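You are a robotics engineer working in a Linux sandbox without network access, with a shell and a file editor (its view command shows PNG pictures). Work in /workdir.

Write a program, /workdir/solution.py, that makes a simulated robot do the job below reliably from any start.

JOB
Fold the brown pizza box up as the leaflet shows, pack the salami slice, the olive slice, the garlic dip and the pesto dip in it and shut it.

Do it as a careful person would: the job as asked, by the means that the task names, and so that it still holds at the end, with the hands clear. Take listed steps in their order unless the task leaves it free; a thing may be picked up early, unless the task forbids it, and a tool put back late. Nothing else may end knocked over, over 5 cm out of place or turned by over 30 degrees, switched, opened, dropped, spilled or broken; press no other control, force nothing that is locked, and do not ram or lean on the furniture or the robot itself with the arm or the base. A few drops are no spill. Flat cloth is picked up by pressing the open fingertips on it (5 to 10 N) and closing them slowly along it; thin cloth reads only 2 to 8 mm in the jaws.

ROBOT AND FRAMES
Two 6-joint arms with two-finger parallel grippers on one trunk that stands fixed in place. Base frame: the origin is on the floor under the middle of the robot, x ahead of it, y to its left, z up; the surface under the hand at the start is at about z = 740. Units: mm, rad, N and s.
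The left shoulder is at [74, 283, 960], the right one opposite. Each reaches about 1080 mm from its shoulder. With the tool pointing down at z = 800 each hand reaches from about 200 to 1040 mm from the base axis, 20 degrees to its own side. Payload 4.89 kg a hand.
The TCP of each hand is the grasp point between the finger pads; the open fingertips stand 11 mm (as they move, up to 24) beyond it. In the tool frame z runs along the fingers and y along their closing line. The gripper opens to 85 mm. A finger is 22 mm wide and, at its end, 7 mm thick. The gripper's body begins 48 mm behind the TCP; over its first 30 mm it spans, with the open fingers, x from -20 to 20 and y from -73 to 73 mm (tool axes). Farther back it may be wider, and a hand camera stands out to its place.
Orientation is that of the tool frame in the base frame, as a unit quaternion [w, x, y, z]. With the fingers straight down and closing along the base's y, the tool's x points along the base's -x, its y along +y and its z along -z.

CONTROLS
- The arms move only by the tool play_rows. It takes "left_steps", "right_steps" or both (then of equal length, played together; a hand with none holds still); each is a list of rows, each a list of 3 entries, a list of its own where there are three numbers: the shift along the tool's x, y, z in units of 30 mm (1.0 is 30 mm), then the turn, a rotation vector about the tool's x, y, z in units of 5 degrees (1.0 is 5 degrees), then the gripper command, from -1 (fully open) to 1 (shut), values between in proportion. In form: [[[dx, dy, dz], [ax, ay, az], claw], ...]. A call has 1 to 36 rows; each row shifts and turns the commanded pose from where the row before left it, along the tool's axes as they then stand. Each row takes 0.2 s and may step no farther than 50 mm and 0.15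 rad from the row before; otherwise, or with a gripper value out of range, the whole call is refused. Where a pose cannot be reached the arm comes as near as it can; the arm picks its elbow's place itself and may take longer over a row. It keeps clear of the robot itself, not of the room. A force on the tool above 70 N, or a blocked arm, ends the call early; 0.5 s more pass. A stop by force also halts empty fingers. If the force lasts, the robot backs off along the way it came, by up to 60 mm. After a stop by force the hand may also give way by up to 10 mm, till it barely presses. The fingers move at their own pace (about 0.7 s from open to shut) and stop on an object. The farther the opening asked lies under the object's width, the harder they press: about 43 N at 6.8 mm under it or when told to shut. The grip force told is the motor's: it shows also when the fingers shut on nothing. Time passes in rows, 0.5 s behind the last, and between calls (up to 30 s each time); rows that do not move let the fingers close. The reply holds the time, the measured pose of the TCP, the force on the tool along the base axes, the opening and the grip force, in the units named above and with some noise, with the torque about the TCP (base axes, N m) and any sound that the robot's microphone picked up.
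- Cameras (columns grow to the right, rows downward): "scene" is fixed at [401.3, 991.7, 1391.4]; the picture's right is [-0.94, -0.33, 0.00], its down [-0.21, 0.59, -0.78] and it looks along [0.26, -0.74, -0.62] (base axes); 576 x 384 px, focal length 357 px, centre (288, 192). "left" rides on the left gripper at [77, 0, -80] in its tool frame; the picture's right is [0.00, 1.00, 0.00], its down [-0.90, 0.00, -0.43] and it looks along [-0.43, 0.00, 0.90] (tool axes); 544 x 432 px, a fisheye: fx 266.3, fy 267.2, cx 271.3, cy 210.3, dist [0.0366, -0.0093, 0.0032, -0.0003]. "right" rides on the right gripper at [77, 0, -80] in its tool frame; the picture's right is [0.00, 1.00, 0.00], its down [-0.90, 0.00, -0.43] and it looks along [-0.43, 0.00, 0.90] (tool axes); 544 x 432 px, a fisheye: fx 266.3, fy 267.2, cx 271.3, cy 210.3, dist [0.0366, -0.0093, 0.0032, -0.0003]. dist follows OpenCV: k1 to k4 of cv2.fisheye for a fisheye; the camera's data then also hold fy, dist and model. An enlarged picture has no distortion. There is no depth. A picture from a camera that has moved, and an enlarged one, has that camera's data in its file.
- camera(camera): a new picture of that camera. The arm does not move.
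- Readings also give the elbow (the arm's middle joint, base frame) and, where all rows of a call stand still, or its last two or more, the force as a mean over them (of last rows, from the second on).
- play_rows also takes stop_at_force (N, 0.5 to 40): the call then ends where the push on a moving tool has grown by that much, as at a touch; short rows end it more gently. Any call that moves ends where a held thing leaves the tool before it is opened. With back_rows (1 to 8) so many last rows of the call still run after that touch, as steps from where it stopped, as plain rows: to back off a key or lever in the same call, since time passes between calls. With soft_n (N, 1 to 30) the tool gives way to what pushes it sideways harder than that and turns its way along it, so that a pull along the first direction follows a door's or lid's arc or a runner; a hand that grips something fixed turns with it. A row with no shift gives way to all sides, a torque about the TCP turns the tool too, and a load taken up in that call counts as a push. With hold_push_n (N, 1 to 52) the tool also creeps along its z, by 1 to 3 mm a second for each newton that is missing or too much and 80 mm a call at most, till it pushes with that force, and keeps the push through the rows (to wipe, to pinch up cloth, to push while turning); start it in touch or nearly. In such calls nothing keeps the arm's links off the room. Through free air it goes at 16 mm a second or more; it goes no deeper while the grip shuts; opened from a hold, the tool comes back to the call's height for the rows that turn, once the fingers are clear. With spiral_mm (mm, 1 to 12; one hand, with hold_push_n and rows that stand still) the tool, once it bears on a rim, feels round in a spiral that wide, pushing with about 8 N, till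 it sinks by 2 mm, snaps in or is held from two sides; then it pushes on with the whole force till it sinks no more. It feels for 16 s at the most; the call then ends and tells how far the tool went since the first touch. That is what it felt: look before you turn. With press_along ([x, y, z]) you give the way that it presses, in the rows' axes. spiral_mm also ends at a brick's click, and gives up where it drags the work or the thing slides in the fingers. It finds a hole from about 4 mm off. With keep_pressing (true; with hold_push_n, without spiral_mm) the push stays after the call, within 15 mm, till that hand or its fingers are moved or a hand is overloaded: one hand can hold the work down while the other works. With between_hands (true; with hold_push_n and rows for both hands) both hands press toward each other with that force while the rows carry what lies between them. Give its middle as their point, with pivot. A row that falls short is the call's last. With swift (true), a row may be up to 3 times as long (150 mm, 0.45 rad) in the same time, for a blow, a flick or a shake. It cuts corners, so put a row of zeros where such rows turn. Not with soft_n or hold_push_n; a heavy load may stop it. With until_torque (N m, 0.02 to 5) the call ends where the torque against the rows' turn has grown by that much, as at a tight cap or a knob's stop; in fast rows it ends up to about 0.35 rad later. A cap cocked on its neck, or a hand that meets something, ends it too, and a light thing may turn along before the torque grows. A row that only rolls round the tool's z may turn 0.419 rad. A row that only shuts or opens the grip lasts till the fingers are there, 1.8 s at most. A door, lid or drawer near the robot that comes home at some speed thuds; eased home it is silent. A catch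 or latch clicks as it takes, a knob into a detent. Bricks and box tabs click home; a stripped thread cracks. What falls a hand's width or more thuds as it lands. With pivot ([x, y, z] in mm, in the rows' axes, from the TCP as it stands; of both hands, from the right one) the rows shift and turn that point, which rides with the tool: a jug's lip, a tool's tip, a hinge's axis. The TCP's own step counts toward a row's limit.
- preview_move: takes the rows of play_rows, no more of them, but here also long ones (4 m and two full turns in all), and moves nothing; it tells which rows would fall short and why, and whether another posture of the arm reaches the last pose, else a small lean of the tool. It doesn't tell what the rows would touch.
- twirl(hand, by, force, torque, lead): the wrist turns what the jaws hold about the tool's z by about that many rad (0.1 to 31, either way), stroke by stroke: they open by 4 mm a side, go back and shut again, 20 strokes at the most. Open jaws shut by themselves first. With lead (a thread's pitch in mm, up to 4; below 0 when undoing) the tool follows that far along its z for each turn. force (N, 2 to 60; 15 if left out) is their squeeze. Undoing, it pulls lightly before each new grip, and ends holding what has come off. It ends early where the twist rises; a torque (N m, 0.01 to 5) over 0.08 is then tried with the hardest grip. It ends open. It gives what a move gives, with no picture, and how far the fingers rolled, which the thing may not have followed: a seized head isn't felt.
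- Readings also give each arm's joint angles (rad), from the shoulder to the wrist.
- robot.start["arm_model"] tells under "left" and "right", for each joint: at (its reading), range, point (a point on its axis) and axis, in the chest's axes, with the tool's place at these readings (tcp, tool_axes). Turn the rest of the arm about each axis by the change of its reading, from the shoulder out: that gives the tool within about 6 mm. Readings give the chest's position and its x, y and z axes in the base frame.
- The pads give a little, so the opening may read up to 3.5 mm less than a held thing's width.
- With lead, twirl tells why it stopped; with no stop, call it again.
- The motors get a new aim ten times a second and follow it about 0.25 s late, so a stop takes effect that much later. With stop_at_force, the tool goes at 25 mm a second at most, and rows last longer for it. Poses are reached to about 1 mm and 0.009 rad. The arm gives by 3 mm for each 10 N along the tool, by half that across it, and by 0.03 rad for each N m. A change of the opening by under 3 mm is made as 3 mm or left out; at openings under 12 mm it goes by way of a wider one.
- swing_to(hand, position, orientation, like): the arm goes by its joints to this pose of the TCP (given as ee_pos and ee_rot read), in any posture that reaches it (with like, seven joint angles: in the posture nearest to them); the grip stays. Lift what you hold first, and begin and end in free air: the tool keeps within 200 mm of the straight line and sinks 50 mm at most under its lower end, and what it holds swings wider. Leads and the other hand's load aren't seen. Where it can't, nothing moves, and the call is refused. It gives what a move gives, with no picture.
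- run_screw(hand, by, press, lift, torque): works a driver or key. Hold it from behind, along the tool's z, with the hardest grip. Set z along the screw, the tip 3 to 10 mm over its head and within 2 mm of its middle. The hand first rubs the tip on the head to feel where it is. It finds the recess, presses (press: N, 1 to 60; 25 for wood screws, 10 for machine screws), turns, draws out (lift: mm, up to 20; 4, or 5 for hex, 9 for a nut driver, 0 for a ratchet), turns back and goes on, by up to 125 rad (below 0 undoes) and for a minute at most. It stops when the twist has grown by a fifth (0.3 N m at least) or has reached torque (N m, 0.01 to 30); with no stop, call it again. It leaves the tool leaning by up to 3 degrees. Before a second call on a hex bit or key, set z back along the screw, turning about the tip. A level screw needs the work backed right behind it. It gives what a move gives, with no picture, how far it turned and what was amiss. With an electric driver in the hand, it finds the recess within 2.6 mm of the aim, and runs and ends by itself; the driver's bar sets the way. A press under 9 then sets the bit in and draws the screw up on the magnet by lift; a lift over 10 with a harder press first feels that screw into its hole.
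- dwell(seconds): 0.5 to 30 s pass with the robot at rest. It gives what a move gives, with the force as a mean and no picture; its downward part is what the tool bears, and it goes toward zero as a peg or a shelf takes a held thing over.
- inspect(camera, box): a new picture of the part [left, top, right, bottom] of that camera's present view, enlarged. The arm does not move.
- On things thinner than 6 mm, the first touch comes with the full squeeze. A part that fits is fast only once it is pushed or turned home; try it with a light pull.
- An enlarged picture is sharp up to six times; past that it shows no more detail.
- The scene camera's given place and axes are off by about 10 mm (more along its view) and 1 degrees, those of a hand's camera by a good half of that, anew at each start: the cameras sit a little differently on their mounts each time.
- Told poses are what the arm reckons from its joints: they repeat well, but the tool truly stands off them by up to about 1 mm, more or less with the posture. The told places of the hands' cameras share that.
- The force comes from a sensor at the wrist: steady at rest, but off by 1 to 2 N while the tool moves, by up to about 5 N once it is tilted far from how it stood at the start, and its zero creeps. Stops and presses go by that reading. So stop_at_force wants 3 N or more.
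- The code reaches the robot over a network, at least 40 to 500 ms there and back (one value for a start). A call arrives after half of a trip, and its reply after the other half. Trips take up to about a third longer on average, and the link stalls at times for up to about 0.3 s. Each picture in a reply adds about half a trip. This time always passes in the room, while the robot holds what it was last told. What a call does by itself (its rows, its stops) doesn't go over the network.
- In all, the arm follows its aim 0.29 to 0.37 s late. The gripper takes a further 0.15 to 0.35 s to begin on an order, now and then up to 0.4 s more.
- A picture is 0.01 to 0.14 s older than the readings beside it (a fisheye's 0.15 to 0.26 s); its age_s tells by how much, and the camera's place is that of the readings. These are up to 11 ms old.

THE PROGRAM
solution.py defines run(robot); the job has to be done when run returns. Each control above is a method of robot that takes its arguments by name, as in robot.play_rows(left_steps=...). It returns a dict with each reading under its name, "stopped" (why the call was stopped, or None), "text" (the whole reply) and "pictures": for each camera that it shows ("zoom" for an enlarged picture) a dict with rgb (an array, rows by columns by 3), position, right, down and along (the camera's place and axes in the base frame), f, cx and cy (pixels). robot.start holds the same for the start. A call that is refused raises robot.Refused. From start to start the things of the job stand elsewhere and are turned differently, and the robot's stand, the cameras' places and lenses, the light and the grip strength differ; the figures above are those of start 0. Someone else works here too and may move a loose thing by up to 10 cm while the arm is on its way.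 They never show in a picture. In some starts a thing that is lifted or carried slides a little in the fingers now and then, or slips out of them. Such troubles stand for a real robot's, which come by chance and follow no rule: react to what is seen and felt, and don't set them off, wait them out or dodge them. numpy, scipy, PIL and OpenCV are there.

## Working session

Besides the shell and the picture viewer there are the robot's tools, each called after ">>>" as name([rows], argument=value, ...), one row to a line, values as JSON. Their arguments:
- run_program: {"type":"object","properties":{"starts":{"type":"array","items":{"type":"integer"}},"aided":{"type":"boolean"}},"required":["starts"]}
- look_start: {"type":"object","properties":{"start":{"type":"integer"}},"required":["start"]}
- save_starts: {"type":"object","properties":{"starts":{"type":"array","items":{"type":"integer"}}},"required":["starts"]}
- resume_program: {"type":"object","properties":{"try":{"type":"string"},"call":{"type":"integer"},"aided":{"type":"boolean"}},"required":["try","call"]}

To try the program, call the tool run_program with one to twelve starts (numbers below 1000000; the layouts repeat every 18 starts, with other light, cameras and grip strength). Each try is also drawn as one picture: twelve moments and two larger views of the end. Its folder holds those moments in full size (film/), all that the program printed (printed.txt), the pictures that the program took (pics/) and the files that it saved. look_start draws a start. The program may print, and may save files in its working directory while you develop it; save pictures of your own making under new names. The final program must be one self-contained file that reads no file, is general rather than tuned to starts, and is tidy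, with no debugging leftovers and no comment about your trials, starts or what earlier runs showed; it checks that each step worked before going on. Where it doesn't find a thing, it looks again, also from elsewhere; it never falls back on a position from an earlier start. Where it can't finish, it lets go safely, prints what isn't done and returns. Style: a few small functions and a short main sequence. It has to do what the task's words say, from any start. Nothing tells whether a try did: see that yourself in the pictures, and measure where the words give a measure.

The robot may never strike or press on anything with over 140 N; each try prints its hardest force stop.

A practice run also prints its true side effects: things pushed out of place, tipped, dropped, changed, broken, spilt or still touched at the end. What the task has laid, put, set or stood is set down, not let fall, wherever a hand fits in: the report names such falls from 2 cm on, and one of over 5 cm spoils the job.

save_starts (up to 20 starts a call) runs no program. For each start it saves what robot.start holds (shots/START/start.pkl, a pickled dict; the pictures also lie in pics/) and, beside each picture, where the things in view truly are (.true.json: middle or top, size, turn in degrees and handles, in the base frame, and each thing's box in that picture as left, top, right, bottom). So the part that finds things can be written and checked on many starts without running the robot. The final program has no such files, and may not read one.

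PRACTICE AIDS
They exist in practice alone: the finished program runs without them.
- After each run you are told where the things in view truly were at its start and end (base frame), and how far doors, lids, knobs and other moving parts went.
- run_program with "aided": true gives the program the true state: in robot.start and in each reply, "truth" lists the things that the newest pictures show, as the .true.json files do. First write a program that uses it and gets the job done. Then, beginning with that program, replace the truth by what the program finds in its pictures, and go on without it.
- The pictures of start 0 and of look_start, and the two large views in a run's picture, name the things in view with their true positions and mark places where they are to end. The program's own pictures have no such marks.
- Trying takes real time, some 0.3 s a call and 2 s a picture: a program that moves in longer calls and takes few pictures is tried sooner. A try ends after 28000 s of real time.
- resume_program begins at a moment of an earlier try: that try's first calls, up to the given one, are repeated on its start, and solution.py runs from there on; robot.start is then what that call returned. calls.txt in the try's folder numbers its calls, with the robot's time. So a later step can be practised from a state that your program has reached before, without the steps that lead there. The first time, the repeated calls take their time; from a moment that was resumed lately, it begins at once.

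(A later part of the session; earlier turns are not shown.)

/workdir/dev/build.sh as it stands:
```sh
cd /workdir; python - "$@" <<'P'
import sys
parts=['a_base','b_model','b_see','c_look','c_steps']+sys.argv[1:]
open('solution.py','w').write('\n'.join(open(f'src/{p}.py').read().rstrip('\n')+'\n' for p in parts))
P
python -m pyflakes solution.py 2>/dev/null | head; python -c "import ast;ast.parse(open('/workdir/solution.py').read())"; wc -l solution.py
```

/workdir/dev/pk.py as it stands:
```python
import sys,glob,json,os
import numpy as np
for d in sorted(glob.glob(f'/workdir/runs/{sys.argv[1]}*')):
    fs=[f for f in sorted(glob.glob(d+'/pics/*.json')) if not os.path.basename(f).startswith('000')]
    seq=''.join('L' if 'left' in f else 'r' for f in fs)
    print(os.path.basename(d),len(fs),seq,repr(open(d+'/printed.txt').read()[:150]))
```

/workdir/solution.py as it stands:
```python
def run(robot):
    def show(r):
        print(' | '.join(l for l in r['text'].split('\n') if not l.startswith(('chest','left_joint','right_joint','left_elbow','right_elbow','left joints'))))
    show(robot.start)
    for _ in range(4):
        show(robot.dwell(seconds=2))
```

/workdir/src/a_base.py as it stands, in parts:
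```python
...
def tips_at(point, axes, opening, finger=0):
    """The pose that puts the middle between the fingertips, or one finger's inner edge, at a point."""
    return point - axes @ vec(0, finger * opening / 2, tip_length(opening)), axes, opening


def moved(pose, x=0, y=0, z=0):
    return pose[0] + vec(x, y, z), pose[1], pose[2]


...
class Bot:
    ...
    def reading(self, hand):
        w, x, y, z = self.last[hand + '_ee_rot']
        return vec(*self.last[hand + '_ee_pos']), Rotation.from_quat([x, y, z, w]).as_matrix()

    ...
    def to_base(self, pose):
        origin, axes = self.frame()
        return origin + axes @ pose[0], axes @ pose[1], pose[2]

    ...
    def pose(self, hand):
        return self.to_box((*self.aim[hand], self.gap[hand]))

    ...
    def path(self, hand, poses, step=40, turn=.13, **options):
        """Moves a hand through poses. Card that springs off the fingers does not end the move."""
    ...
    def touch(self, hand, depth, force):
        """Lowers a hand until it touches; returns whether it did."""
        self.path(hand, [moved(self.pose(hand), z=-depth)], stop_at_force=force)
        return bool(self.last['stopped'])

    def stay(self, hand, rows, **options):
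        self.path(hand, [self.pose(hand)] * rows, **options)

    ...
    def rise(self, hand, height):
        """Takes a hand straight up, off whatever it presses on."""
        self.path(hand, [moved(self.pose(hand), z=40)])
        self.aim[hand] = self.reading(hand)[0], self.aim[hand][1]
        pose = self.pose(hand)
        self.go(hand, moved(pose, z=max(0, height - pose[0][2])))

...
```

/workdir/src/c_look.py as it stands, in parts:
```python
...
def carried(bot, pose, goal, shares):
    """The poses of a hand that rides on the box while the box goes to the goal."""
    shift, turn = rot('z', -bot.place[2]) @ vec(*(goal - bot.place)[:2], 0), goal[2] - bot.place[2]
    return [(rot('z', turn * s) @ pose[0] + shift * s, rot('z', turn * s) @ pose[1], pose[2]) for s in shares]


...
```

>>> resume_program(try="108_start231", call=40, aided=true)

```text
start 231: the program ran to its end; ended at 111 s after 4 calls; force stops 0; side effects: pizza box is still touched; picture: runs/110_start231/film.png
truly, at the start (base frame, mm): brown pizza box middle [813.0, 68.0, 741.0], turned 19.0 degrees; salami slice middle [1025.0, -189.0, 760.0], turned 114.0 degrees; brown pizza box inside top [812.0, 69.0, 743.0], turned 19.0 degrees; olive slice middle [950.0, -223.0, 760.0], turned 114.0 degrees; garlic dip middle [889.0, -289.0, 763.0], turned 114.0 degrees; pesto dip middle [823.0, -242.0, 763.0], turned 114.0 degrees; bristle head middle [678.0, -475.0, 759.0], turned -90.0 degrees; soap valve middle [748.0, -405.0, 752.0], turned -90.0 degrees; brown pizza box left back ear middle [663.0, 144.0, 741.0], turned to 0.0 degrees (shut 90.0, open 0.0); pump spring middle [778.0, -475.0, 753.0], turned -90.0 degrees; brown pizza box left side middle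 [702.0, 30.0, 741.0], turned to 0.0 degrees (shut 90.0, open 0.0); brown pizza box left lid wing middle [633.0, 261.0, 741.0], turned to 0.0 degrees (shut 90.0, open 0.0); pump piston middle [848.0, -430.0, 754.0], turned -90.0 degrees; brown pizza box back wall middle [773.0, 183.0, 741.0], turned to -0.0 degrees (shut 90.0, open 0.0); brush stand middle [758.0, -590.0, 751.0], turned -90.0 degrees; brown pizza box lid middle [735.0, 293.0, 741.0], turned to 0.0 degrees (shut 90.0, open 0.0)
truly, at the end (base frame, mm): brown pizza box middle [754.0, 138.0, 741.0], turned 0.0 degrees; salami slice middle [1025.0, -189.0, 760.0], turned 114.0 degrees; brown pizza box inside top [754.0, 139.0, 743.0], turned 0.0 degrees; olive slice middle [950.0, -223.0, 760.0], turned 114.0 degrees; garlic dip middle [889.0, -289.0, 763.0], turned 114.0 degrees; pesto dip middle [823.0, -242.0, 763.0], turned 114.0 degrees; brown pizza box left side middle [638.0, 137.0, 742.0], turned to 0.1 degrees (shut 90.0, open 0.0); brown pizza box front wall middle [755.0, 16.0, 741.0], turned to 0.0 degrees (shut 90.0, open 0.0); brown pizza box wall top middle [755.0, -13.0, 742.0], turned to 0.3 degrees (shut 90.0, open 0.0); brown pizza box left back ear middle [638.0, 259.0, 742.0], turned to 0.0 degrees (shut 90.0, open 0.0); brown pizza box right side middle [871.0, 138.0, 742.0], turned to 0.1 degrees (shut 90.0, open 0.0); brown pizza box inner wall middle [755.0, -41.0, 742.0], turned to -0.0 degrees (shut 90.0, open 0.0); brown pizza box left front ear middle [638.0, 15.0, 742.0], turned to 0.0 degrees (shut 90.0, open 0.0); brown pizza box right front ear middle [871.0, 15.0, 742.0], turned to 0.0 degrees (shut 90.0, open 0.0); brown pizza box back wall middle [754.0, 259.0,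 742.0], turned to 0.1 degrees (shut 90.0, open 0.0); brown pizza box right back ear middle [871.0, 259.0, 742.0], turned to 0.0 degrees (shut 90.0, open 0.0)
truly, parts that move: brown pizza box left back ear turns from 90 (shut) to 0 (open) degrees: 0 at the start, 0 to 0 on the way, 0 at the end; brown pizza box left side turns from 90 (shut) to 0 (open) degrees: 0 at the start, 0 to 0.1 on the way, 0.1 at the end; brown pizza box left lid wing turns from 90 (shut) to 0 (open) degrees: 0 at the start, 0 to 0.1 on the way, 0.1 at the end; brown pizza box back wall turns from 90 (shut) to 0 (open) degrees: -0 at the start, -0 to 0.1 on the way, 0.1 at the end; brown pizza box lid turns from 90 (shut) to 0 (open) degrees: 0 at the start, 0 to 0 on the way, 0 at the end; brown pizza box right lid wing turns from 90 (shut) to 0 (open) degrees: 0 at the start, 0 to 0.2 on the way, 0.2 at the end; brown pizza box right back ear turns from 90 (shut) to 0 (open) degrees: 0 at the start, 0 to 0 on the way, 0 at the end; brown pizza box lid flap turns from 90 (shut) to 0 (open) degrees: 0 at the start, 0 to 0.2 on the way, 0.2 at the end
.702, 0.712, 0.026] | left_contact_force: [0.1, -0.2, 0.1] | left_torque: [0.03, 0.01, 0.0] | left_opening: 85.3 | left_grasp_force: 0.1 | right_ee_pos: [755.5, 91.8, 767.6] | right_ee_rot: [0.157, -0.688, 0.691, 0.157] | right_contact_force: [-6.4, -4.4, 45.6] | right_still pressing with: 45 | right_torque: [-0.07, 0.73, 0.17] | right_opening: 33.7 | right_grasp_force: 8.1
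time: 102.7 | left_ee_pos: [653.5, 152.4, 751.5] | left_ee_rot: [0.025, 0.702, 0.712, 0.026] | left_contact_force: [0.1, -0.2, 0.0] | left_mean force: [0.17, -0.12, 0.04] | left_torque: [0.03, 0.01, -0.01] | left_opening: 85.3 | left_grasp_force: 0.1 | right_ee_pos: [755.5, 91.8, 767.6] | right_ee_rot: [0.157, -0.687, 0.692, 0.157] | right_contact_force: [-6.2, -4.2, 45.4] | right_mean force: [-6.35, -4.26, 45.32] | right_still pressing with: 45 | right_torque: [-0.07, 0.74, 0.17] | right_opening: 33.7 | right_grasp_force: 8.5
time: 105.3 | left_ee_pos: [653.5, 152.4, 751.5] | left_ee_rot: [0.025, 0.702, 0.712, 0.026] | left_contact_force: [0.1, -0.1, 0.1] | left_mean force: [0.17, -0.12, 0.04] | left_torque: [0.0, 0.02, 0.0] | left_opening: 85.3 | left_grasp_force: 0.1 | right_ee_pos: [755.5, 91.9, 767.6] | right_ee_rot: [0.157, -0.687, 0.692, 0.157] | right_contact_force: [-6.1, -4.3, 45.3] | right_mean force: [-6.28, -4.24, 45.3] | right_still pressing with: 45 | right_torque: [-0.06, 0.74, 0.18] | right_opening: 34.0 | right_grasp_force: 8.0
time: 108.0 | left_ee_pos: [653.5, 152.4, 751.5] | left_ee_rot: [0.025, 0.702, 0.712, 0.026] | left_contact_force: [0.2, -0.2, 0.1] | left_mean force: [0.17, -0.15, 0.0] | left_torque: [0.02, 0.03, -0.01] | left_opening: 85.3 | left_grasp_force: 0.0 | right_ee_pos: [755.6, 91.9, 767.6] | right_ee_rot: [0.157, -0.687, 0.692, 0.157] | right_contact_force: [-6.2, -4.3, 45.0] | right_mean force: [-6.25, -4.17, 45.29] | right_still pressing with: 45 | right_torque: [-0.03, 0.73, 0.14] | right_opening: 34.0 | right_grasp_force: 8.7
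time: 110.6 | left_ee_pos: [653.5, 152.4, 751.4] | left_ee_rot: [0.025, 0.702, 0.712, 0.026] | left_contact_force: [0.1, -0.2, 0.2] | left_mean force: [0.17, -0.14, 0.0] | left_torque: [0.01, 0.01, 0.0] | left_opening: 85.3 | left_grasp_force: 0.0 | right_ee_pos: [755.6, 91.9, 767.6] | right_ee_rot: [0.157, -0.687, 0.692, 0.157] | right_contact_force: [-6.4, -4.0, 45.3] | right_mean force: [-6.17, -4.1, 45.27] | right_still pressing with: 45 | right_torque: [-0.09, 0.69, 0.13] | right_opening: 34.0 | right_grasp_force: 8.3
```

>>> resume_program(try="108_start231", call=36, aided=true)

```text
start 231: the program ran to its end; ended at 101 s after 4 calls; force stops 0; side effects: pizza box is still touched; picture: runs/111_start231/film.png
truly, at the start (base frame, mm): brown pizza box middle [813.0, 68.0, 741.0], turned 19.0 degrees; salami slice middle [1025.0, -189.0, 760.0], turned 114.0 degrees; brown pizza box inside top [812.0, 69.0, 743.0], turned 19.0 degrees; olive slice middle [950.0, -223.0, 760.0], turned 114.0 degrees; garlic dip middle [889.0, -289.0, 763.0], turned 114.0 degrees; pesto dip middle [823.0, -242.0, 763.0], turned 114.0 degrees; bristle head middle [678.0, -475.0, 759.0], turned -90.0 degrees; soap valve middle [748.0, -405.0, 752.0], turned -90.0 degrees; brown pizza box left back ear middle [663.0, 144.0, 741.0], turned to 0.0 degrees (shut 90.0, open 0.0); pump spring middle [778.0, -475.0, 753.0], turned -90.0 degrees; brown pizza box left side middle [702.0, 30.0, 741.0], turned to 0.0 degrees (shut 90.0, open 0.0); brown pizza box left lid wing middle [633.0, 261.0, 741.0], turned to 0.0 degrees (shut 90.0, open 0.0); pump piston middle [848.0, -430.0, 754.0], turned -90.0 degrees; brown pizza box back wall middle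 [773.0, 183.0, 741.0], turned to -0.0 degrees (shut 90.0, open 0.0); brush stand middle [758.0, -590.0, 751.0], turned -90.0 degrees; brown pizza box lid middle [735.0, 293.0, 741.0], turned to 0.0 degrees (shut 90.0, open 0.0)
truly, at the end (base frame, mm): brown pizza box middle [754.0, 137.0, 741.0], turned 0.0 degrees; salami slice middle [1025.0, -189.0, 760.0], turned 114.0 degrees; brown pizza box inside top [754.0, 139.0, 743.0], turned 0.0 degrees; garlic dip middle [889.0, -289.0, 763.0], turned 114.0 degrees; pesto dip middle [823.0, -242.0, 763.0], turned 114.0 degrees; brown pizza box front wall middle [754.0, 16.0, 741.0], turned to 0.0 degrees (shut 90.0, open 0.0); brown pizza box wall top middle [754.0, -13.0, 742.0], turned to 0.3 degrees (shut 90.0, open 0.0); brown pizza box right side middle [871.0, 138.0, 742.0], turned to 0.1 degrees (shut 90.0, open 0.0); brown pizza box left side middle [638.0, 137.0, 742.0], turned to 0.1 degrees (shut 90.0, open 0.0); brown pizza box inner wall middle [754.0, -41.0, 742.0], turned to -0.0 degrees (shut 90.0, open 0.0); brown pizza box right front ear middle [871.0, 15.0, 742.0], turned to 0.0 degrees (shut 90.0, open 0.0); brown pizza box left front ear middle [638.0, 15.0, 742.0], turned to 0.0 degrees (shut 90.0, open 0.0); brown pizza box back wall middle [754.0, 259.0, 742.0], turned to 0.1 degrees (shut 90.0, open 0.0); brown pizza box left lid wing middle [647.0, 379.0, 742.0], turned to 0.1 degrees (shut 90.0, open 0.0); brown pizza box right back ear middle [871.0, 259.0, 742.0], turned to 0.0 degrees (shut 90.0, open 0.0); brown pizza box left back ear middle [638.0, 259.0, 742.0], turned to 0.0 degrees (shut 90.0, open 0.0)
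truly, parts that move: brown pizza box left back ear turns from 90 (shut) to 0 (open) degrees: 0 at the start, 0 to 0 on the way, 0 at the end; brown pizza box left side turns from 90 (shut) to 0 (open) degrees: 0 at the start, 0 to 0.1 on the way, 0.1 at the end; brown pizza box left lid wing turns from 90 (shut) to 0 (open) degrees: 0 at the start, 0 to 0.1 on the way, 0.1 at the end; brown pizza box back wall turns from 90 (shut) to 0 (open) degrees: -0 at the start, -0 to 0.1 on the way, 0.1 at the end; brown pizza box lid turns from 90 (shut) to 0 (open) degrees: 0 at the start, 0 to 0 on the way, 0 at the end; brown pizza box right lid wing turns from 90 (shut) to 0 (open) degrees: 0 at the start, 0 to 0.2 on the way, 0.2 at the end; brown pizza box right back ear turns from 90 (shut) to 0 (open) degrees: 0 at the start, 0 to 0 on the way, 0 at the end; brown pizza box lid flap turns from 90 (shut) to 0 (open) degrees: 0 at the start, 0 to 0.2 on the way, 0.2 at the end
eft_opening: 85.3 | left_grasp_force: 0.1 | right_ee_pos: [755.3, 91.9, 767.6] | right_ee_rot: [0.156, -0.688, 0.691, 0.157] | right_contact_force: [-6.9, -4.6, 43.9] | right_mean force: [-4.95, -3.36, 32.71] | right_still pressing with: 45 | right_torque: [-0.1, 0.71, 0.21] | right_opening: 33.7 | right_grasp_force: 7.9 | right joints allow a turn about the tool's z of: [4.189, -1.745]
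time: 93.2 | left_ee_pos: [672.1, 366.4, 940.8] | left_ee_rot: [0.0, -0.002, 1.0, 0.001] | left_contact_force: [0.1, -0.2, -0.1] | left_mean force: [0.17, -0.02, -0.09] | left_torque: [0.04, 0.01, 0.0] | left_opening: 85.3 | left_grasp_force: 0.0 | right_ee_pos: [755.4, 91.9, 767.6] | right_ee_rot: [0.157, -0.688, 0.691, 0.157] | right_contact_force: [-6.7, -4.3, 45.5] | right_mean force: [-6.69, -4.53, 45.37] | right_still pressing with: 45 | right_torque: [-0.09, 0.73, 0.2] | right_opening: 33.7 | right_grasp_force: 8.3
time: 95.9 | left_ee_pos: [672.1, 366.4, 940.8] | left_ee_rot: [0.0, -0.002, 1.0, 0.001] | left_contact_force: [0.0, 0.1, -0.2] | left_mean force: [0.18, -0.03, -0.1] | left_torque: [0.01, 0.0, 0.0] | left_opening: 85.3 | left_grasp_force: 0.0 | right_ee_pos: [755.4, 92.0, 767.6] | right_ee_rot: [0.157, -0.688, 0.691, 0.157] | right_contact_force: [-6.4, -4.5, 45.5] | right_mean force: [-6.54, -4.43, 45.46] | right_still pressing with: 45 | right_torque: [-0.08, 0.75, 0.23] | right_opening: 33.7 | right_grasp_force: 8.2
time: 98.5 | left_ee_pos: [672.1, 366.4, 940.7] | left_ee_rot: [0.0, -0.002, 1.0, 0.001] | left_contact_force: [0.3, 0.0, 0.0] | left_mean force: [0.21, -0.02, -0.1] | left_torque: [0.01, 0.05, 0.01] | left_opening: 85.3 | left_grasp_force: 0.2 | right_ee_pos: [755.4, 92.0, 767.6] | right_ee_rot: [0.157, -0.688, 0.691, 0.157] | right_contact_force: [-6.3, -4.3, 45.3] | right_mean force: [-6.45, -4.33, 45.39] | right_still pressing with: 45 | right_torque: [-0.07, 0.75, 0.16] | right_opening: 33.7 | right_grasp_force: 8.4
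time: 101.1 | left_ee_pos: [672.1, 366.4, 940.8] | left_ee_rot: [0.0, -0.002, 1.0, 0.001] | left_contact_force: [0.0, 0.0, -0.1] | left_mean force: [0.23, -0.01, -0.11] | left_torque: [0.01, 0.0, 0.01] | left_opening: 85.3 | left_grasp_force: 0.0 | right_ee_pos: [755.5, 92.0, 767.6] | right_ee_rot: [0.157, -0.688, 0.691, 0.157] | right_contact_force: [-6.4, -4.1, 45.3] | right_mean force: [-6.41, -4.26, 45.36] | right_still pressing with: 45 | right_torque: [-0.08, 0.73, 0.14] | right_opening: 33.7 | right_grasp_force: 7.9
```

```bash
cd /workdir && cat > src/z_p6.py <<'P'

def run(robot):
    bot = Bot(robot); side = NEAR
    axes = rot('y', 4 * side) @ rot('z', -90) @ DOWN
    def at(angle, radius, z=0):
        return tips_at(vec(side * (91.5 + radius * cos(angle)), 15, radius * sin(angle) + z), axes, OPEN, side)
    bot.place = vec(0, 0, 0)
    p = bot.reading(LEFT)[0] - bot.to_base(at(0, 53, 0))[0]
    bot.place = vec(p[0], p[1], 0); floor = p[2] - 1.5
    print('place', bot.place.round(1), 'floor', round(floor, 1))
    def show(tag):
        L = bot.last
        print(tag, 'L', np.round(bot.lag(LEFT), 1), L['left_contact_force'], 'R', L['right_ee_pos'], L['right_contact_force'], L['stopped'])
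    for r in (49, 47.5, 46, 44.5, 43, 42.5):
        bot.path(LEFT, [at(0, r, floor)] * 2); show(r)
    for a in (3, 7, 12, 18):
        bot.path(LEFT, [at(a, 42.5)] * 2); show(f'a{a}')
P
bash dev/build.sh z_p6; grep -l "passed its limit" runs/*/log.txt 2>/dev/null | head -20; for d in runs/094_*; do echo -n "$d $(wc -l < $d/calls.txt) "; cat $d/printed.txt | head -c 200; echo; done; python dev/pk.py 094
```

```text
1231 solution.py
runs/043_start0/log.txt
runs/043_start8/log.txt
runs/087_start149/log.txt
runs/098_start183/log.txt
runs/094_start166 306 
runs/094_start167 51 Stopped, as an arm ran into something. Not done: folding the tray, folding the lid, packing the food, shutting the box

runs/094_start168 313 
runs/094_start169 302 
runs/094_start170 306 
runs/094_start171 306 
runs/094_start172 324 
runs/094_start173 313 
runs/094_start174 316 
runs/094_start175 313 
runs/094_start176 304 
runs/094_start177 328 
094_start166 54 LLLLLLLrrrLLLrrrrrLLLLLLLLLrrrrrrrrrrrrrrrrrrrrrrrrrLr ''
094_start167 11 LLLLLLLrrrL 'Stopped, as an arm ran into something. Not done: folding the tray, folding the lid, packing the food, shutting the box\n'
094_start168 55 LLLLLLLLrrrLLLrrrrrLLLLLLLLLrrrrrrrrrrrrrrrrrrrrrrrrrLr ''
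094_start169 53 LLLLLLrrrLLLrrrrrLLLLLLLLLrrrrrrrrrrrrrrrrrrrrrrrrrLr ''
094_start170 54 LLLLLLLrrrLLLrrrrrLLLLLLLLLrrrrrrrrrrrrrrrrrrrrrrrrrLr ''
094_start171 54 LLLLLLLrrrLLLrrrrrLLLLLLLLLrrrrrrrrrrrrrrrrrrrrrrrrrLr ''
094_start172 56 LLLLLLLrrrLLLrrrrrLLLLLLLLLLLrrrrrrrrrrrrrrrrrrrrrrrrrLr ''
094_start173 55 LLLLLLLLrrrLLLrrrrrLLLLLLLLLrrrrrrrrrrrrrrrrrrrrrrrrrLr ''
094_start174 56 LLLLLLLLrrrLLLrrrrrLLLLLLLLLrrrrrrrrrrrrrrrrrrrrrrrrrrLr ''
094_start175 55 LLLLLLLLrrrLLLrrrrrLLLLLLLLLrrrrrrrrrrrrrrrrrrrrrrrrrLr ''
094_start176 53 LLLLLLrrrLLLrrrrrLLLLLLLLLrrrrrrrrrrrrrrrrrrrrrrrrrLr ''
094_start177 60 LLLLLLLrrrLLLrrrrrLLLLLLLLLrrrrrrrrrrrrrrrrrrrrrrrrrrrrrrrLr ''
```

>>> resume_program(try="108_start231", call=40, aided=true)

```text
start 231: the program ran to its end; ended at 112 s after 10 calls; force stops 0; side effects: pizza box is still touched; pizza box left side is still touched; picture: runs/112_start231/film.png
truly, at the start (base frame, mm): brown pizza box middle [813.0, 68.0, 741.0], turned 19.0 degrees; salami slice middle [1025.0, -189.0, 760.0], turned 114.0 degrees; brown pizza box inside top [812.0, 69.0, 743.0], turned 19.0 degrees; olive slice middle [950.0, -223.0, 760.0], turned 114.0 degrees; garlic dip middle [889.0, -289.0, 763.0], turned 114.0 degrees; pesto dip middle [823.0, -242.0, 763.0], turned 114.0 degrees; bristle head middle [678.0, -475.0, 759.0], turned -90.0 degrees; soap valve middle [748.0, -405.0, 752.0], turned -90.0 degrees; brown pizza box left back ear middle [663.0, 144.0, 741.0], turned to 0.0 degrees (shut 90.0, open 0.0); pump spring middle [778.0, -475.0, 753.0], turned -90.0 degrees; brown pizza box left side middle [702.0, 30.0, 741.0], turned to 0.0 degrees (shut 90.0, open 0.0); brown pizza box left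 lid wing middle [633.0, 261.0, 741.0], turned to 0.0 degrees (shut 90.0, open 0.0); pump piston middle [848.0, -430.0, 754.0], turned -90.0 degrees; brown pizza box back wall middle [773.0, 183.0, 741.0], turned to -0.0 degrees (shut 90.0, open 0.0); brush stand middle [758.0, -590.0, 751.0], turned -90.0 degrees; brown pizza box lid middle [735.0, 293.0, 741.0], turned to 0.0 degrees (shut 90.0, open 0.0)
truly, at the end (base frame, mm): brown pizza box middle [759.0, 138.0, 741.0], turned 0.0 degrees; salami slice middle [1025.0, -189.0, 760.0], turned 114.0 degrees; brown pizza box inside top [759.0, 139.0, 743.0], turned 0.0 degrees; olive slice middle [950.0, -223.0, 760.0], turned 114.0 degrees; brown pizza box left side middle [643.0, 138.0, 748.0], turned to 16.2 degrees (shut 90.0, open 0.0); brown pizza box front wall middle [758.0, 16.0, 741.0], turned to 0.0 degrees (shut 90.0, open 0.0); brown pizza box wall top middle [758.0, -13.0, 742.0], turned to 0.3 degrees (shut 90.0, open 0.0); brown pizza box left back ear middle [644.0, 260.0, 748.0], turned to 0.0 degrees (shut 90.0, open 0.0); brown pizza box right side middle [876.0, 137.0, 742.0], turned to 0.1 degrees (shut 90.0, open 0.0); brown pizza box inner wall middle [758.0, -41.0, 742.0], turned to -0.0 degrees (shut 90.0, open 0.0); brown pizza box left front ear middle [642.0, 16.0, 748.0], turned to 0.0 degrees (shut 90.0, open 0.0); brown pizza box right front ear middle [874.0, 14.0, 742.0], turned to 0.0 degrees (shut 90.0, open 0.0); brown pizza box back wall middle [760.0, 259.0, 741.0], turned to 0.0 degrees (shut 90.0, open 0.0); brown pizza box right back ear middle [876.0, 258.0, 742.0], turned to 0.0 degrees (shut 90.0, open 0.0); brown pizza box left lid wing middle [654.0, 380.0, 742.0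], turned to 0.1 degrees (shut 90.0, open 0.0); brown pizza box lid middle [761.0, 376.0, 742.0], turned to -0.0 degrees (shut 90.0, open 0.0)
truly, parts that move: brown pizza box left back ear turns from 90 (shut) to 0 (open) degrees: 0 at the start, 0 to 0 on the way, 0 at the end; brown pizza box left side turns from 90 (shut) to 0 (open) degrees: 0 at the start, 0 to 16.2 on the way, 16.2 at the end; brown pizza box left lid wing turns from 90 (shut) to 0 (open) degrees: 0 at the start, 0 to 0.1 on the way, 0.1 at the end; brown pizza box back wall turns from 90 (shut) to 0 (open) degrees: -0 at the start, -0 to 0.1 on the way, 0 at the end; brown pizza box lid turns from 90 (shut) to 0 (open) degrees: 0 at the start, -0.1 to 0 on the way, -0 at the end; brown pizza box front wall turns from 90 (shut) to 0 (open) degrees: 0 at the start, 0 to 0 on the way, 0 at the end; brown pizza box wall top turns from 90 (shut) to 0 (open) degrees: 0.3 at the start, 0.3 to 0.3 on the way, 0.3 at the end; brown pizza box right side turns from 90 (shut) to 0 (open) degrees: 0.1 at the start, 0.1 to 0.1 on the way, 0.1 at the end
place [756.4 137.4   0. ] floor -3.9
49 L [-2.2 -0.6  0.6] [-7.6, -0.2, 3.4] R [755.5, 91.8, 767.6] [-5.9, -4.1, 45.0] None
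47.5 L [-3.3 -0.5  0.5] [-11.6, 1.5, 4.2] R [755.6, 91.8, 767.6] [-5.4, -4.2, 44.8] None
46 L [-3.6  0.2  0.6] [-13.6, 3.3, 3.0] R [756.1, 92.0, 767.5] [-4.0, -3.7, 44.0] None
44.5 L [-4.1  0.2  0.6] [-15.2, 2.9, 5.1] R [756.3, 92.0, 767.5] [-3.1, -3.4, 43.6] None
43 L [-4.6  0.4  0.6] [-16.3, 2.5, 5.0] R [756.8, 92.0, 767.6] [-1.9, -2.9, 43.3] None
42.5 L [-4.2  0.4  0.6] [-15.6, 2.4, 2.9] R [757.1, 92.0, 767.5] [-1.6, -2.9, 43.2] None
a3 L [-4.5  0.5 -2.3] [-12.0, 2.9, -1.5] R [757.1, 92.0, 767.5] [-2.0, -2.8, 43.4] None
a7 L [-4.1  0.7 -2.4] [-11.2, 2.7, -2.0] R [757.2, 92.0, 767.5] [-2.0, -2.9, 43.2] None
a12 L [-3.8  0.6 -2.9] [-14.2, 3.3, -2.4] R [757.3, 92.0, 767.5] [-1.5, -2.8, 43.1] None
a18 L [-4.4  0.6 -3. ] [-13.7, 3.5, -2.7] R [757.3, 92.0, 767.5] [-1.7, -2.9, 43.3] None
```

```bash
cd /workdir && cat > src/z_p6.py <<'P'

def run(robot):
    bot = Bot(robot); side = NEAR
    axes = rot('y', 4 * side) @ rot('z', -90) @ DOWN
    def at(angle, radius, z=0):
        return tips_at(vec(side * (91.5 + radius * cos(angle)), 15, radius * sin(angle) + z), axes, OPEN, side)
    bot.place = vec(0, 0, 0)
    p = bot.reading(LEFT)[0] - bot.to_base(at(0, 53, 0))[0]
    bot.place = vec(p[0], p[1], 0); floor = p[2] - 1.5
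    print('place', bot.place.round(1), 'floor', round(floor, 1))
    def show(tag):
        L = bot.last
        print(tag, 'L', np.round(bot.lag(LEFT), 1), L['left_contact_force'], 'R', L['right_ee_pos'], L['right_contact_force'], L['right_opening'], L['stopped'])
    show('start')
    with suppress(Overloaded):
        bot.path(LEFT, [at(0, radius, floor) for radius in RADII] + [at(a, 42.5) for a in (3, 7, 12, 18, 25, 32)])
    show('end')
RADII = 49, 46, 43, 42.5
P
bash dev/build.sh z_p6
```

```text
1232 solution.py
```

>>> resume_program(try="108_start231", call=40, aided=true)

```text
start 231: the program ran to its end; ended at 103 s after 1 calls; force stops 0; side effects: pizza box is still touched; pizza box left side is still touched; picture: runs/113_start231/film.png
truly, at the start (base frame, mm): brown pizza box middle [813.0, 68.0, 741.0], turned 19.0 degrees; salami slice middle [1025.0, -189.0, 760.0], turned 114.0 degrees; brown pizza box inside top [812.0, 69.0, 743.0], turned 19.0 degrees; olive slice middle [950.0, -223.0, 760.0], turned 114.0 degrees; garlic dip middle [889.0, -289.0, 763.0], turned 114.0 degrees; pesto dip middle [823.0, -242.0, 763.0], turned 114.0 degrees; bristle head middle [678.0, -475.0, 759.0], turned -90.0 degrees; soap valve middle [748.0, -405.0, 752.0], turned -90.0 degrees; brown pizza box left back ear middle [663.0, 144.0, 741.0], turned to 0.0 degrees (shut 90.0, open 0.0); pump spring middle [778.0, -475.0, 753.0], turned -90.0 degrees; brown pizza box left side middle [702.0, 30.0, 741.0], turned to 0.0 degrees (shut 90.0, open 0.0); brown pizza box left lid wing middle [633.0, 261.0, 741.0], turned to 0.0 degrees (shut 90.0, open 0.0); pump piston middle [848.0, -430.0, 754.0], turned -90.0 degrees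; brown pizza box back wall middle [773.0, 183.0, 741.0], turned to -0.0 degrees (shut 90.0, open 0.0); brush stand middle [758.0, -590.0, 751.0], turned -90.0 degrees; brown pizza box lid middle [735.0, 293.0, 741.0], turned to 0.0 degrees (shut 90.0, open 0.0)
truly, at the end (base frame, mm): brown pizza box middle [759.0, 137.0, 741.0], turned -1.0 degrees; salami slice middle [1025.0, -189.0, 760.0], turned 114.0 degrees; brown pizza box inside top [759.0, 139.0, 743.0], turned -1.0 degrees; olive slice middle [950.0, -223.0, 760.0], turned 114.0 degrees; brown pizza box left side middle [646.0, 138.0, 754.0], turned to 30.7 degrees (shut 90.0, open 0.0); brown pizza box front wall middle [758.0, 16.0, 741.0], turned to 0.0 degrees (shut 90.0, open 0.0); brown pizza box wall top middle [757.0, -13.0, 742.0], turned to 0.3 degrees (shut 90.0, open 0.0); brown pizza box left back ear middle [647.0, 260.0, 754.0], turned to 0.0 degrees (shut 90.0, open 0.0); brown pizza box right side middle [875.0, 136.0, 741.0], turned to 0.1 degrees (shut 90.0, open 0.0); brown pizza box inner wall middle [757.0, -41.0, 742.0], turned to -0.0 degrees (shut 90.0, open 0.0); brown pizza box left front ear middle [645.0, 16.0, 754.0], turned to 0.0 degrees (shut 90.0, open 0.0); brown pizza box right front ear middle [874.0, 14.0, 742.0], turned to 0.0 degrees (shut 90.0, open 0.0); brown pizza box back wall middle [760.0, 259.0, 741.0], turned to 0.1 degrees (shut 90.0, open 0.0); brown pizza box right back ear middle [876.0, 258.0, 742.0], turned to 0.0 degrees (shut 90.0, open 0.0); brown pizza box left lid wing middle [654.0, 380.0, 742.0], turned to 0.1 degrees (shut 90.0, open 0.0); brown pizza box lid middle [761.0, 376.0, 742.0], turned to -0.1 degrees (shut 90.0, open 0.0)
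truly, parts that move: brown pizza box left back ear turns from 90 (shut) to 0 (open) degrees: 0 at the start, 0 to 0 on the way, 0 at the end; brown pizza box left side turns from 90 (shut) to 0 (open) degrees: 0 at the start, 0 to 30.7 on the way, 30.7 at the end; brown pizza box left lid wing turns from 90 (shut) to 0 (open) degrees: 0 at the start, 0 to 0.1 on the way, 0.1 at the end; brown pizza box back wall turns from 90 (shut) to 0 (open) degrees: -0 at the start, -0 to 0.1 on the way, 0.1 at the end; brown pizza box lid turns from 90 (shut) to 0 (open) degrees: 0 at the start, -0.1 to 0 on the way, -0.1 at the end; brown pizza box front wall turns from 90 (shut) to 0 (open) degrees: 0 at the start, 0 to 0 on the way, 0 at the end; brown pizza box wall top turns from 90 (shut) to 0 (open) degrees: 0.3 at the start, 0.3 to 0.3 on the way, 0.3 at the end; brown pizza box right side turns from 90 (shut) to 0 (open) degrees: 0.1 at the start, 0.1 to 0.1 on the way, 0.1 at the end
place [756.4 137.4   0. ] floor -3.9
start L [0. 0. 0.] [0.1, -0.2, 0.1] R [755.5, 91.8, 767.6] [-6.4, -4.4, 45.6] 33.7 None
end L [-4.   0.3 -1.1] [-13.4, 3.2, 1.3] R [757.2, 92.2, 767.6] [-1.6, -2.9, 43.4] 33.7 None
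```

```bash
cd /workdir; sed -i 's/^RADII = .*/RADII = 51, 49.5, 48, 46.5, 45, 43.5, 42.5/' src/z_p6.py; bash dev/build.sh z_p6
```

```text
1232 solution.py
```

>>> resume_program(try="108_start231", call=40, aided=true)

```text
start 231: the program ran to its end; ended at 104 s after 1 calls; force stops 0; side effects: pizza box is still touched; pizza box left side is still touched; picture: runs/114_start231/film.png
truly, at the start (base frame, mm): brown pizza box middle [813.0, 68.0, 741.0], turned 19.0 degrees; salami slice middle [1025.0, -189.0, 760.0], turned 114.0 degrees; brown pizza box inside top [812.0, 69.0, 743.0], turned 19.0 degrees; olive slice middle [950.0, -223.0, 760.0], turned 114.0 degrees; garlic dip middle [889.0, -289.0, 763.0], turned 114.0 degrees; pesto dip middle [823.0, -242.0, 763.0], turned 114.0 degrees; bristle head middle [678.0, -475.0, 759.0], turned -90.0 degrees; soap valve middle [748.0, -405.0, 752.0], turned -90.0 degrees; brown pizza box left back ear middle [663.0, 144.0, 741.0], turned to 0.0 degrees (shut 90.0, open 0.0); pump spring middle [778.0, -475.0, 753.0], turned -90.0 degrees; brown pizza box left side middle [702.0, 30.0, 741.0], turned to 0.0 degrees (shut 90.0, open 0.0); brown pizza box left lid wing middle [633.0, 261.0, 741.0], turned to 0.0 degrees (shut 90.0, open 0.0); pump piston middle [848.0, -430.0, 754.0], turned -90.0 degrees; brown pizza box back wall middle [773.0, 183.0, 741.0], turned to -0.0 degrees (shut 90.0, open 0.0); brush stand middle [758.0, -590.0, 751.0], turned -90.0 degrees; brown pizza box lid middle [735.0, 293.0, 741.0], turned to 0.0 degrees (shut 90.0, open 0.0)
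truly, at the end (base frame, mm): brown pizza box middle [759.0, 137.0, 741.0], turned 0.0 degrees; salami slice middle [1025.0, -189.0, 760.0], turned 114.0 degrees; brown pizza box inside top [759.0, 139.0, 743.0], turned 0.0 degrees; olive slice middle [950.0, -223.0, 760.0], turned 114.0 degrees; brown pizza box left side middle [646.0, 138.0, 754.0], turned to 31.0 degrees (shut 90.0, open 0.0); brown pizza box front wall middle [758.0, 16.0, 741.0], turned to 0.0 degrees (shut 90.0, open 0.0); brown pizza box wall top middle [758.0, -13.0, 742.0], turned to 0.3 degrees (shut 90.0, open 0.0); brown pizza box left back ear middle [647.0, 259.0, 754.0], turned to 0.0 degrees (shut 90.0, open 0.0); brown pizza box right side middle [875.0, 137.0, 742.0], turned to 0.1 degrees (shut 90.0, open 0.0); brown pizza box inner wall middle [757.0, -41.0, 742.0], turned to -0.0 degrees (shut 90.0, open 0.0); brown pizza box left front ear middle [645.0, 16.0, 754.0], turned to 0.0 degrees (shut 90.0, open 0.0); brown pizza box right front ear middle [874.0, 14.0, 742.0], turned to 0.0 degrees (shut 90.0, open 0.0); brown pizza box back wall middle [760.0, 259.0, 741.0], turned to 0.0 degrees (shut 90.0, open 0.0); brown pizza box right back ear middle [876.0, 258.0, 742.0], turned to 0.0 degrees (shut 90.0, open 0.0); brown pizza box left lid wing middle [654.0, 380.0, 742.0], turned to 0.1 degrees (shut 90.0, open 0.0); brown pizza box lid middle [760.0, 376.0, 741.0], turned to -0.0 degrees (shut 90.0, open 0.0)
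truly, parts that move: brown pizza box left back ear turns from 90 (shut) to 0 (open) degrees: 0 at the start, 0 to 0 on the way, 0 at the end; brown pizza box left side turns from 90 (shut) to 0 (open) degrees: 0 at the start, 0 to 31 on the way, 31 at the end; brown pizza box left lid wing turns from 90 (shut) to 0 (open) degrees: 0 at the start, 0 to 0.1 on the way, 0.1 at the end; brown pizza box back wall turns from 90 (shut) to 0 (open) degrees: -0 at the start, -0 to 0.1 on the way, 0 at the end; brown pizza box lid turns from 90 (shut) to 0 (open) degrees: 0 at the start, -0.1 to 0 on the way, -0 at the end; brown pizza box front wall turns from 90 (shut) to 0 (open) degrees: 0 at the start, 0 to 0 on the way, 0 at the end; brown pizza box wall top turns from 90 (shut) to 0 (open) degrees: 0.3 at the start, 0.3 to 0.3 on the way, 0.3 at the end; brown pizza box right side turns from 90 (shut) to 0 (open) degrees: 0.1 at the start, 0.1 to 0.1 on the way, 0.1 at the end
place [756.4 137.4   0. ] floor -3.9
start L [0. 0. 0.] [0.1, -0.2, 0.1] R [755.5, 91.8, 767.6] [-6.4, -4.4, 45.6] 33.7 None
end L [-4.   0.3 -0.9] [-13.2, 3.2, 1.6] R [757.1, 92.2, 767.6] [-2.0, -2.8, 43.4] 33.7 None
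```

```bash
cd /workdir; tail -n 22 runs/094_start167/calls.txt | tr '\n' ';'; echo; sed -n 34,42p runs/108_start234/calls.txt | tr '\n' ';'
```

```text
30 74.5 s play_rows;31 74.6 s camera;32 78.4 s play_rows;33 78.5 s camera;34 82.5 s play_rows;35 85.8 s play_rows;36 87.7 s play_rows;37 90.5 s play_rows;38 90.6 s camera;39 96.0 s play_rows;40 97.1 s play_rows;41 98.5 s play_rows;42 99.4 s play_rows;43 100.5 s dwell;44 102.4 s play_rows;45 103.3 s play_rows;46 104.4 s play_rows;47 106.2 s play_rows;48 107.3 s dwell;49 108.3 s play_rows;50 109.2 s play_rows;51 110.3 s play_rows;
34 81.3 s play_rows;35 84.5 s play_rows;36 86.9 s play_rows;37 89.7 s play_rows;38 89.8 s camera;39 94.7 s play_rows;40 95.8 s play_rows;41 97.2 s play_rows;42 98.1 s play_rows;
```

```bash
cd /workdir && cat > src/z_p6.py <<'P'

def run(robot):
    bot = Bot(robot); side = NEAR
    axes = rot('y', 4 * side) @ rot('z', -90) @ DOWN
    def at(angle, radius, z=0):
        return tips_at(vec(side * (91.5 + radius * cos(angle)), 15, radius * sin(angle) + z), axes, OPEN, side)
    bot.place = home = vec(754.4, 137.4, 0); floor = -3.9
    pax = rot('x', 25) @ rot('z', 90) @ DOWN
    pinpose = tips_at(vec(0, -35, 3), pax, 30)
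    def true():
        T = {t['name'].replace('brown pizza box', '').strip(): t for t in robot.camera(camera='scene').get('truth', [])}
        return true_place(T)
    for k, (over, radii) in enumerate(TRIALS):
        bot.place = home
        bot.path(LEFT, [at(0, 62, floor)])
        now = true()
        if np.isnan(now[0]): now = home + [5 * (k > 0), 0, 0]
        bot.rise(RIGHT, 45); bot.place = now
        bot.go(RIGHT, moved(pinpose, z=6)); bot.touch(RIGHT, 12, 5)
        if k:
            bot.path(RIGHT, [moved(bot.pose(RIGHT), z=-3), moved(bot.pose(RIGHT), x=home[0] - now[0], z=-3)]); now = true()
            if np.isnan(now[0]): now = home
            bot.aim[RIGHT] = bot.reading(RIGHT)
        bot.stay(RIGHT, 5, hold_push_n=45, keep_pressing=True, press_along=(pax.T @ vec(0, 0, -1)).tolist())
        bot.place = now + [over, 0, 0]
        bot.go(LEFT, at(0, 53, floor + 1.5))
        r0 = bot.last['right_contact_force']; stop = ''
        try:
            bot.path(LEFT, [at(0, radius, floor) for radius in radii] + [at(3, 42.5)])
        except Overloaded:
            stop = 'STOP ' + bot.last['text'][-200:-130]
        L = bot.last
        print(k, over, len(radii), now.round(1), 'R0', r0, 'L', L['left_contact_force'], 'R', L['right_contact_force'], stop)
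def true_place(T):
    M={'':(0,0),'front wall':(0,-96.5),'back wall':(0,96.5),'left side':(-91.5,-0.25),'right side':(91.5,-0.25),'lid':(0,146.5),'lid flap':(0,329.5)}
    A=np.array([M[k] for k in M if k in T],float); P=np.array([T[k].get('pivot',T[k].get('centre'))[:2] for k in M if k in T],float)
    if len(A)<3: return vec(np.nan,np.nan,np.nan)
    a=(A-A.mean(0))@[1,1j]; p=(P-P.mean(0))@[1,1j]; yaw=np.degrees(np.angle((p*a.conj()).sum()))
    return vec(*(P.mean(0)-rot('z',yaw)[:2,:2]@A.mean(0)),yaw)
FAST = 49, 46, 43, 42.5
TRIALS = [(o, FAST) for o in (2, 3, 1, 4, 2, 0, 3, 2.5, 1.5, 3.5)]
P
bash dev/build.sh z_p6
```

```text
1255 solution.py
```

>>> resume_program(try="108_start231", call=40, aided=true)

```text
start 231: the program ran to its end; ended at 231 s after 115 calls; force stops 2, the hardest at 70 N; side effects: pizza box is still touched; pizza box left side is still touched; picture: runs/115_start231/film.png
truly, at the start (base frame, mm): brown pizza box middle [813.0, 68.0, 741.0], turned 19.0 degrees; salami slice middle [1025.0, -189.0, 760.0], turned 114.0 degrees; brown pizza box inside top [812.0, 69.0, 743.0], turned 19.0 degrees; olive slice middle [950.0, -223.0, 760.0], turned 114.0 degrees; garlic dip middle [889.0, -289.0, 763.0], turned 114.0 degrees; pesto dip middle [823.0, -242.0, 763.0], turned 114.0 degrees; bristle head middle [678.0, -475.0, 759.0], turned -90.0 degrees; soap valve middle [748.0, -405.0, 752.0], turned -90.0 degrees; brown pizza box left back ear middle [663.0, 144.0, 741.0], turned to 0.0 degrees (shut 90.0, open 0.0); pump spring middle [778.0, -475.0, 753.0], turned -90.0 degrees; brown pizza box left side middle [702.0, 30.0, 741.0], turned to 0.0 degrees (shut 90.0, open 0.0); brown pizza box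 left lid wing middle [633.0, 261.0, 741.0], turned to 0.0 degrees (shut 90.0, open 0.0); pump piston middle [848.0, -430.0, 754.0], turned -90.0 degrees; brown pizza box back wall middle [773.0, 183.0, 741.0], turned to -0.0 degrees (shut 90.0, open 0.0); brush stand middle [758.0, -590.0, 751.0], turned -90.0 degrees; brown pizza box lid middle [735.0, 293.0, 741.0], turned to 0.0 degrees (shut 90.0, open 0.0)
truly, at the end (base frame, mm): brown pizza box middle [772.0, 136.0, 741.0], turned -5.0 degrees; salami slice middle [1025.0, -189.0, 760.0], turned 114.0 degrees; brown pizza box inside top [772.0, 138.0, 743.0], turned -5.0 degrees; olive slice middle [950.0, -223.0, 760.0], turned 114.0 degrees; brown pizza box left side middle [655.0, 145.0, 742.0], turned to 2.3 degrees (shut 90.0, open 0.0); brown pizza box front wall middle [762.0, 14.0, 742.0], turned to 0.1 degrees (shut 90.0, open 0.0); brown pizza box left back ear middle [665.0, 266.0, 743.0], turned to 0.3 degrees (shut 90.0, open 0.0); brown pizza box wall top middle [759.0, -14.0, 742.0], turned to 0.2 degrees (shut 90.0, open 0.0); brown pizza box left front ear middle [645.0, 23.0, 743.0], turned to 0.3 degrees (shut 90.0, open 0.0); brown pizza box inner wall middle [757.0, -42.0, 742.0], turned to -0.0 degrees (shut 90.0, open 0.0); brown pizza box right side middle [888.0, 126.0, 742.0], turned to 0.4 degrees (shut 90.0, open 0.0); brown pizza box back wall middle [781.0, 257.0, 741.0], turned to 0.0 degrees (shut 90.0, open 0.0); brown pizza box right front ear middle [878.0, 4.0, 742.0], turned to 0.2 degrees (shut 90.0, open 0.0); brown pizza box right back ear middle [898.0, 247.0, 742.0], turned to 0.3 degrees (shut 90.0, open 0.0); brown pizza box left lid wing middle [685.0, 385.0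, 742.0], turned to 0.1 degrees (shut 90.0, open 0.0); brown pizza box lid middle [791.0, 373.0, 742.0], turned to -0.0 degrees (shut 90.0, open 0.0)
truly, parts that move: brown pizza box left back ear turns from 90 (shut) to 0 (open) degrees: 0 at the start, 0 to 0.3 on the way, 0.3 at the end; brown pizza box left side turns from 90 (shut) to 0 (open) degrees: 0 at the start, 0 to 4.9 on the way, 2.3 at the end; brown pizza box left lid wing turns from 90 (shut) to 0 (open) degrees: 0 at the start, 0 to 0.1 on the way, 0.1 at the end; brown pizza box back wall turns from 90 (shut) to 0 (open) degrees: -0 at the start, -0 to 0.1 on the way, 0 at the end; brown pizza box lid turns from 90 (shut) to 0 (open) degrees: 0 at the start, -0.1 to 0 on the way, -0 at the end; brown pizza box front wall turns from 90 (shut) to 0 (open) degrees: 0 at the start, 0 to 0.1 on the way, 0.1 at the end; brown pizza box wall top turns from 90 (shut) to 0 (open) degrees: 0.3 at the start, 0.2 to 0.3 on the way, 0.2 at the end; brown pizza box right side turns from 90 (shut) to 0 (open) degrees: 0.1 at the start, 0.1 to 0.4 on the way, 0.4 at the end
0 2 4 [754.2 137.3   0. ] R0 [-6.8, -4.2, 45.7] L [0.8, -0.5, 1.3] R [0.4, -0.6, 6.9] STOP ]]
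stops so far: 1, the hardest at 70 N
stopped in row 4 (right hand):
1 3 4 [7.536e+02 1.378e+02 2.000e-01] R0 [-7.1, -2.5, 44.1] L [-12.7, 2.1, -1.6] R [-2.4, -2.0, 42.5] 
2 1 4 [ 7.583e+02  1.375e+02 -5.000e-01] R0 [-5.9, -3.3, 45.8] L [-12.4, 1.7, -1.7] R [-2.6, -2.1, 44.4] 
3 4 4 [759.2 137.5  -1.1] R0 [-5.4, -3.6, 45.7] L [-0.7, 0.7, 2.0] R [0.5, -0.8, 3.9] STOP ]]
stops so far: 2, the hardest at 70 N
stopped in row 5 (right hand):
4 2 4 [758.6 137.7  -0.9] R0 [-6.5, -3.1, 46.0] L [-12.5, 1.9, -1.5] R [-1.5, -2.0, 44.5] 
5 0 4 [761.4 137.5  -1.5] R0 [-5.2, -3.2, 46.2] L [-12.6, 2.0, -1.7] R [-3.0, -2.4, 45.3] 
6 3 4 [760.2 137.3  -1.8] R0 [-5.7, -3.4, 46.0] L [-16.0, 4.3, -1.6] R [-0.6, -1.6, 44.4] 
7 2.5 4 [762.4 137.4  -2.6] R0 [-5.5, -3.1, 45.7] L [-14.7, 4.2, -1.5] R [-1.4, -2.9, 44.7] 
8 1.5 4 [765.5 136.9  -3.3] R0 [-5.9, -2.8, 45.0] L [-13.8, 5.1, -1.8] R [-2.3, -3.0, 43.5] 
9 3.5 4 [766.6 136.7  -4. ] R0 [-5.2, -3.0, 46.0] L [-16.1, 3.8, -1.3] R [0.3, -2.3, 43.7]
```

```bash
cd /workdir && python - <<'P'
s=open('src/z_p6.py').read()
s=s.replace("hold_push_n=45","hold_push_n=52")
s=s.replace("[moved(bot.pose(RIGHT), z=-3), moved(bot.pose(RIGHT), x=home[0] - now[0], z=-3)]","[moved(bot.pose(RIGHT), z=-4)]*2 + carried(bot, moved(bot.pose(RIGHT), z=-4), home + (home - now) * [.4, 0, .4], [.3, .6, 1])")
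s=s.replace("TRIALS = [(o, FAST) for o in (2, 3, 1, 4, 2, 0, 3, 2.5, 1.5, 3.5)]","SLOW = 51, 50, 49, 48, 47, 46, 45, 44, 43, 42.5\nTRIALS = [(3, r) for r in (FAST, SLOW) * 8]")
s=s.replace("bot.last['text'][-200:-130]","re.search(r'stopped in row.{14}', bot.last['text'])[0]")
s=s.replace("now.round(1)","now.round(1).tolist()")
open('src/z_p6.py','w').write(s)
P
bash dev/build.sh z_p6
```

```text
1256 solution.py
```

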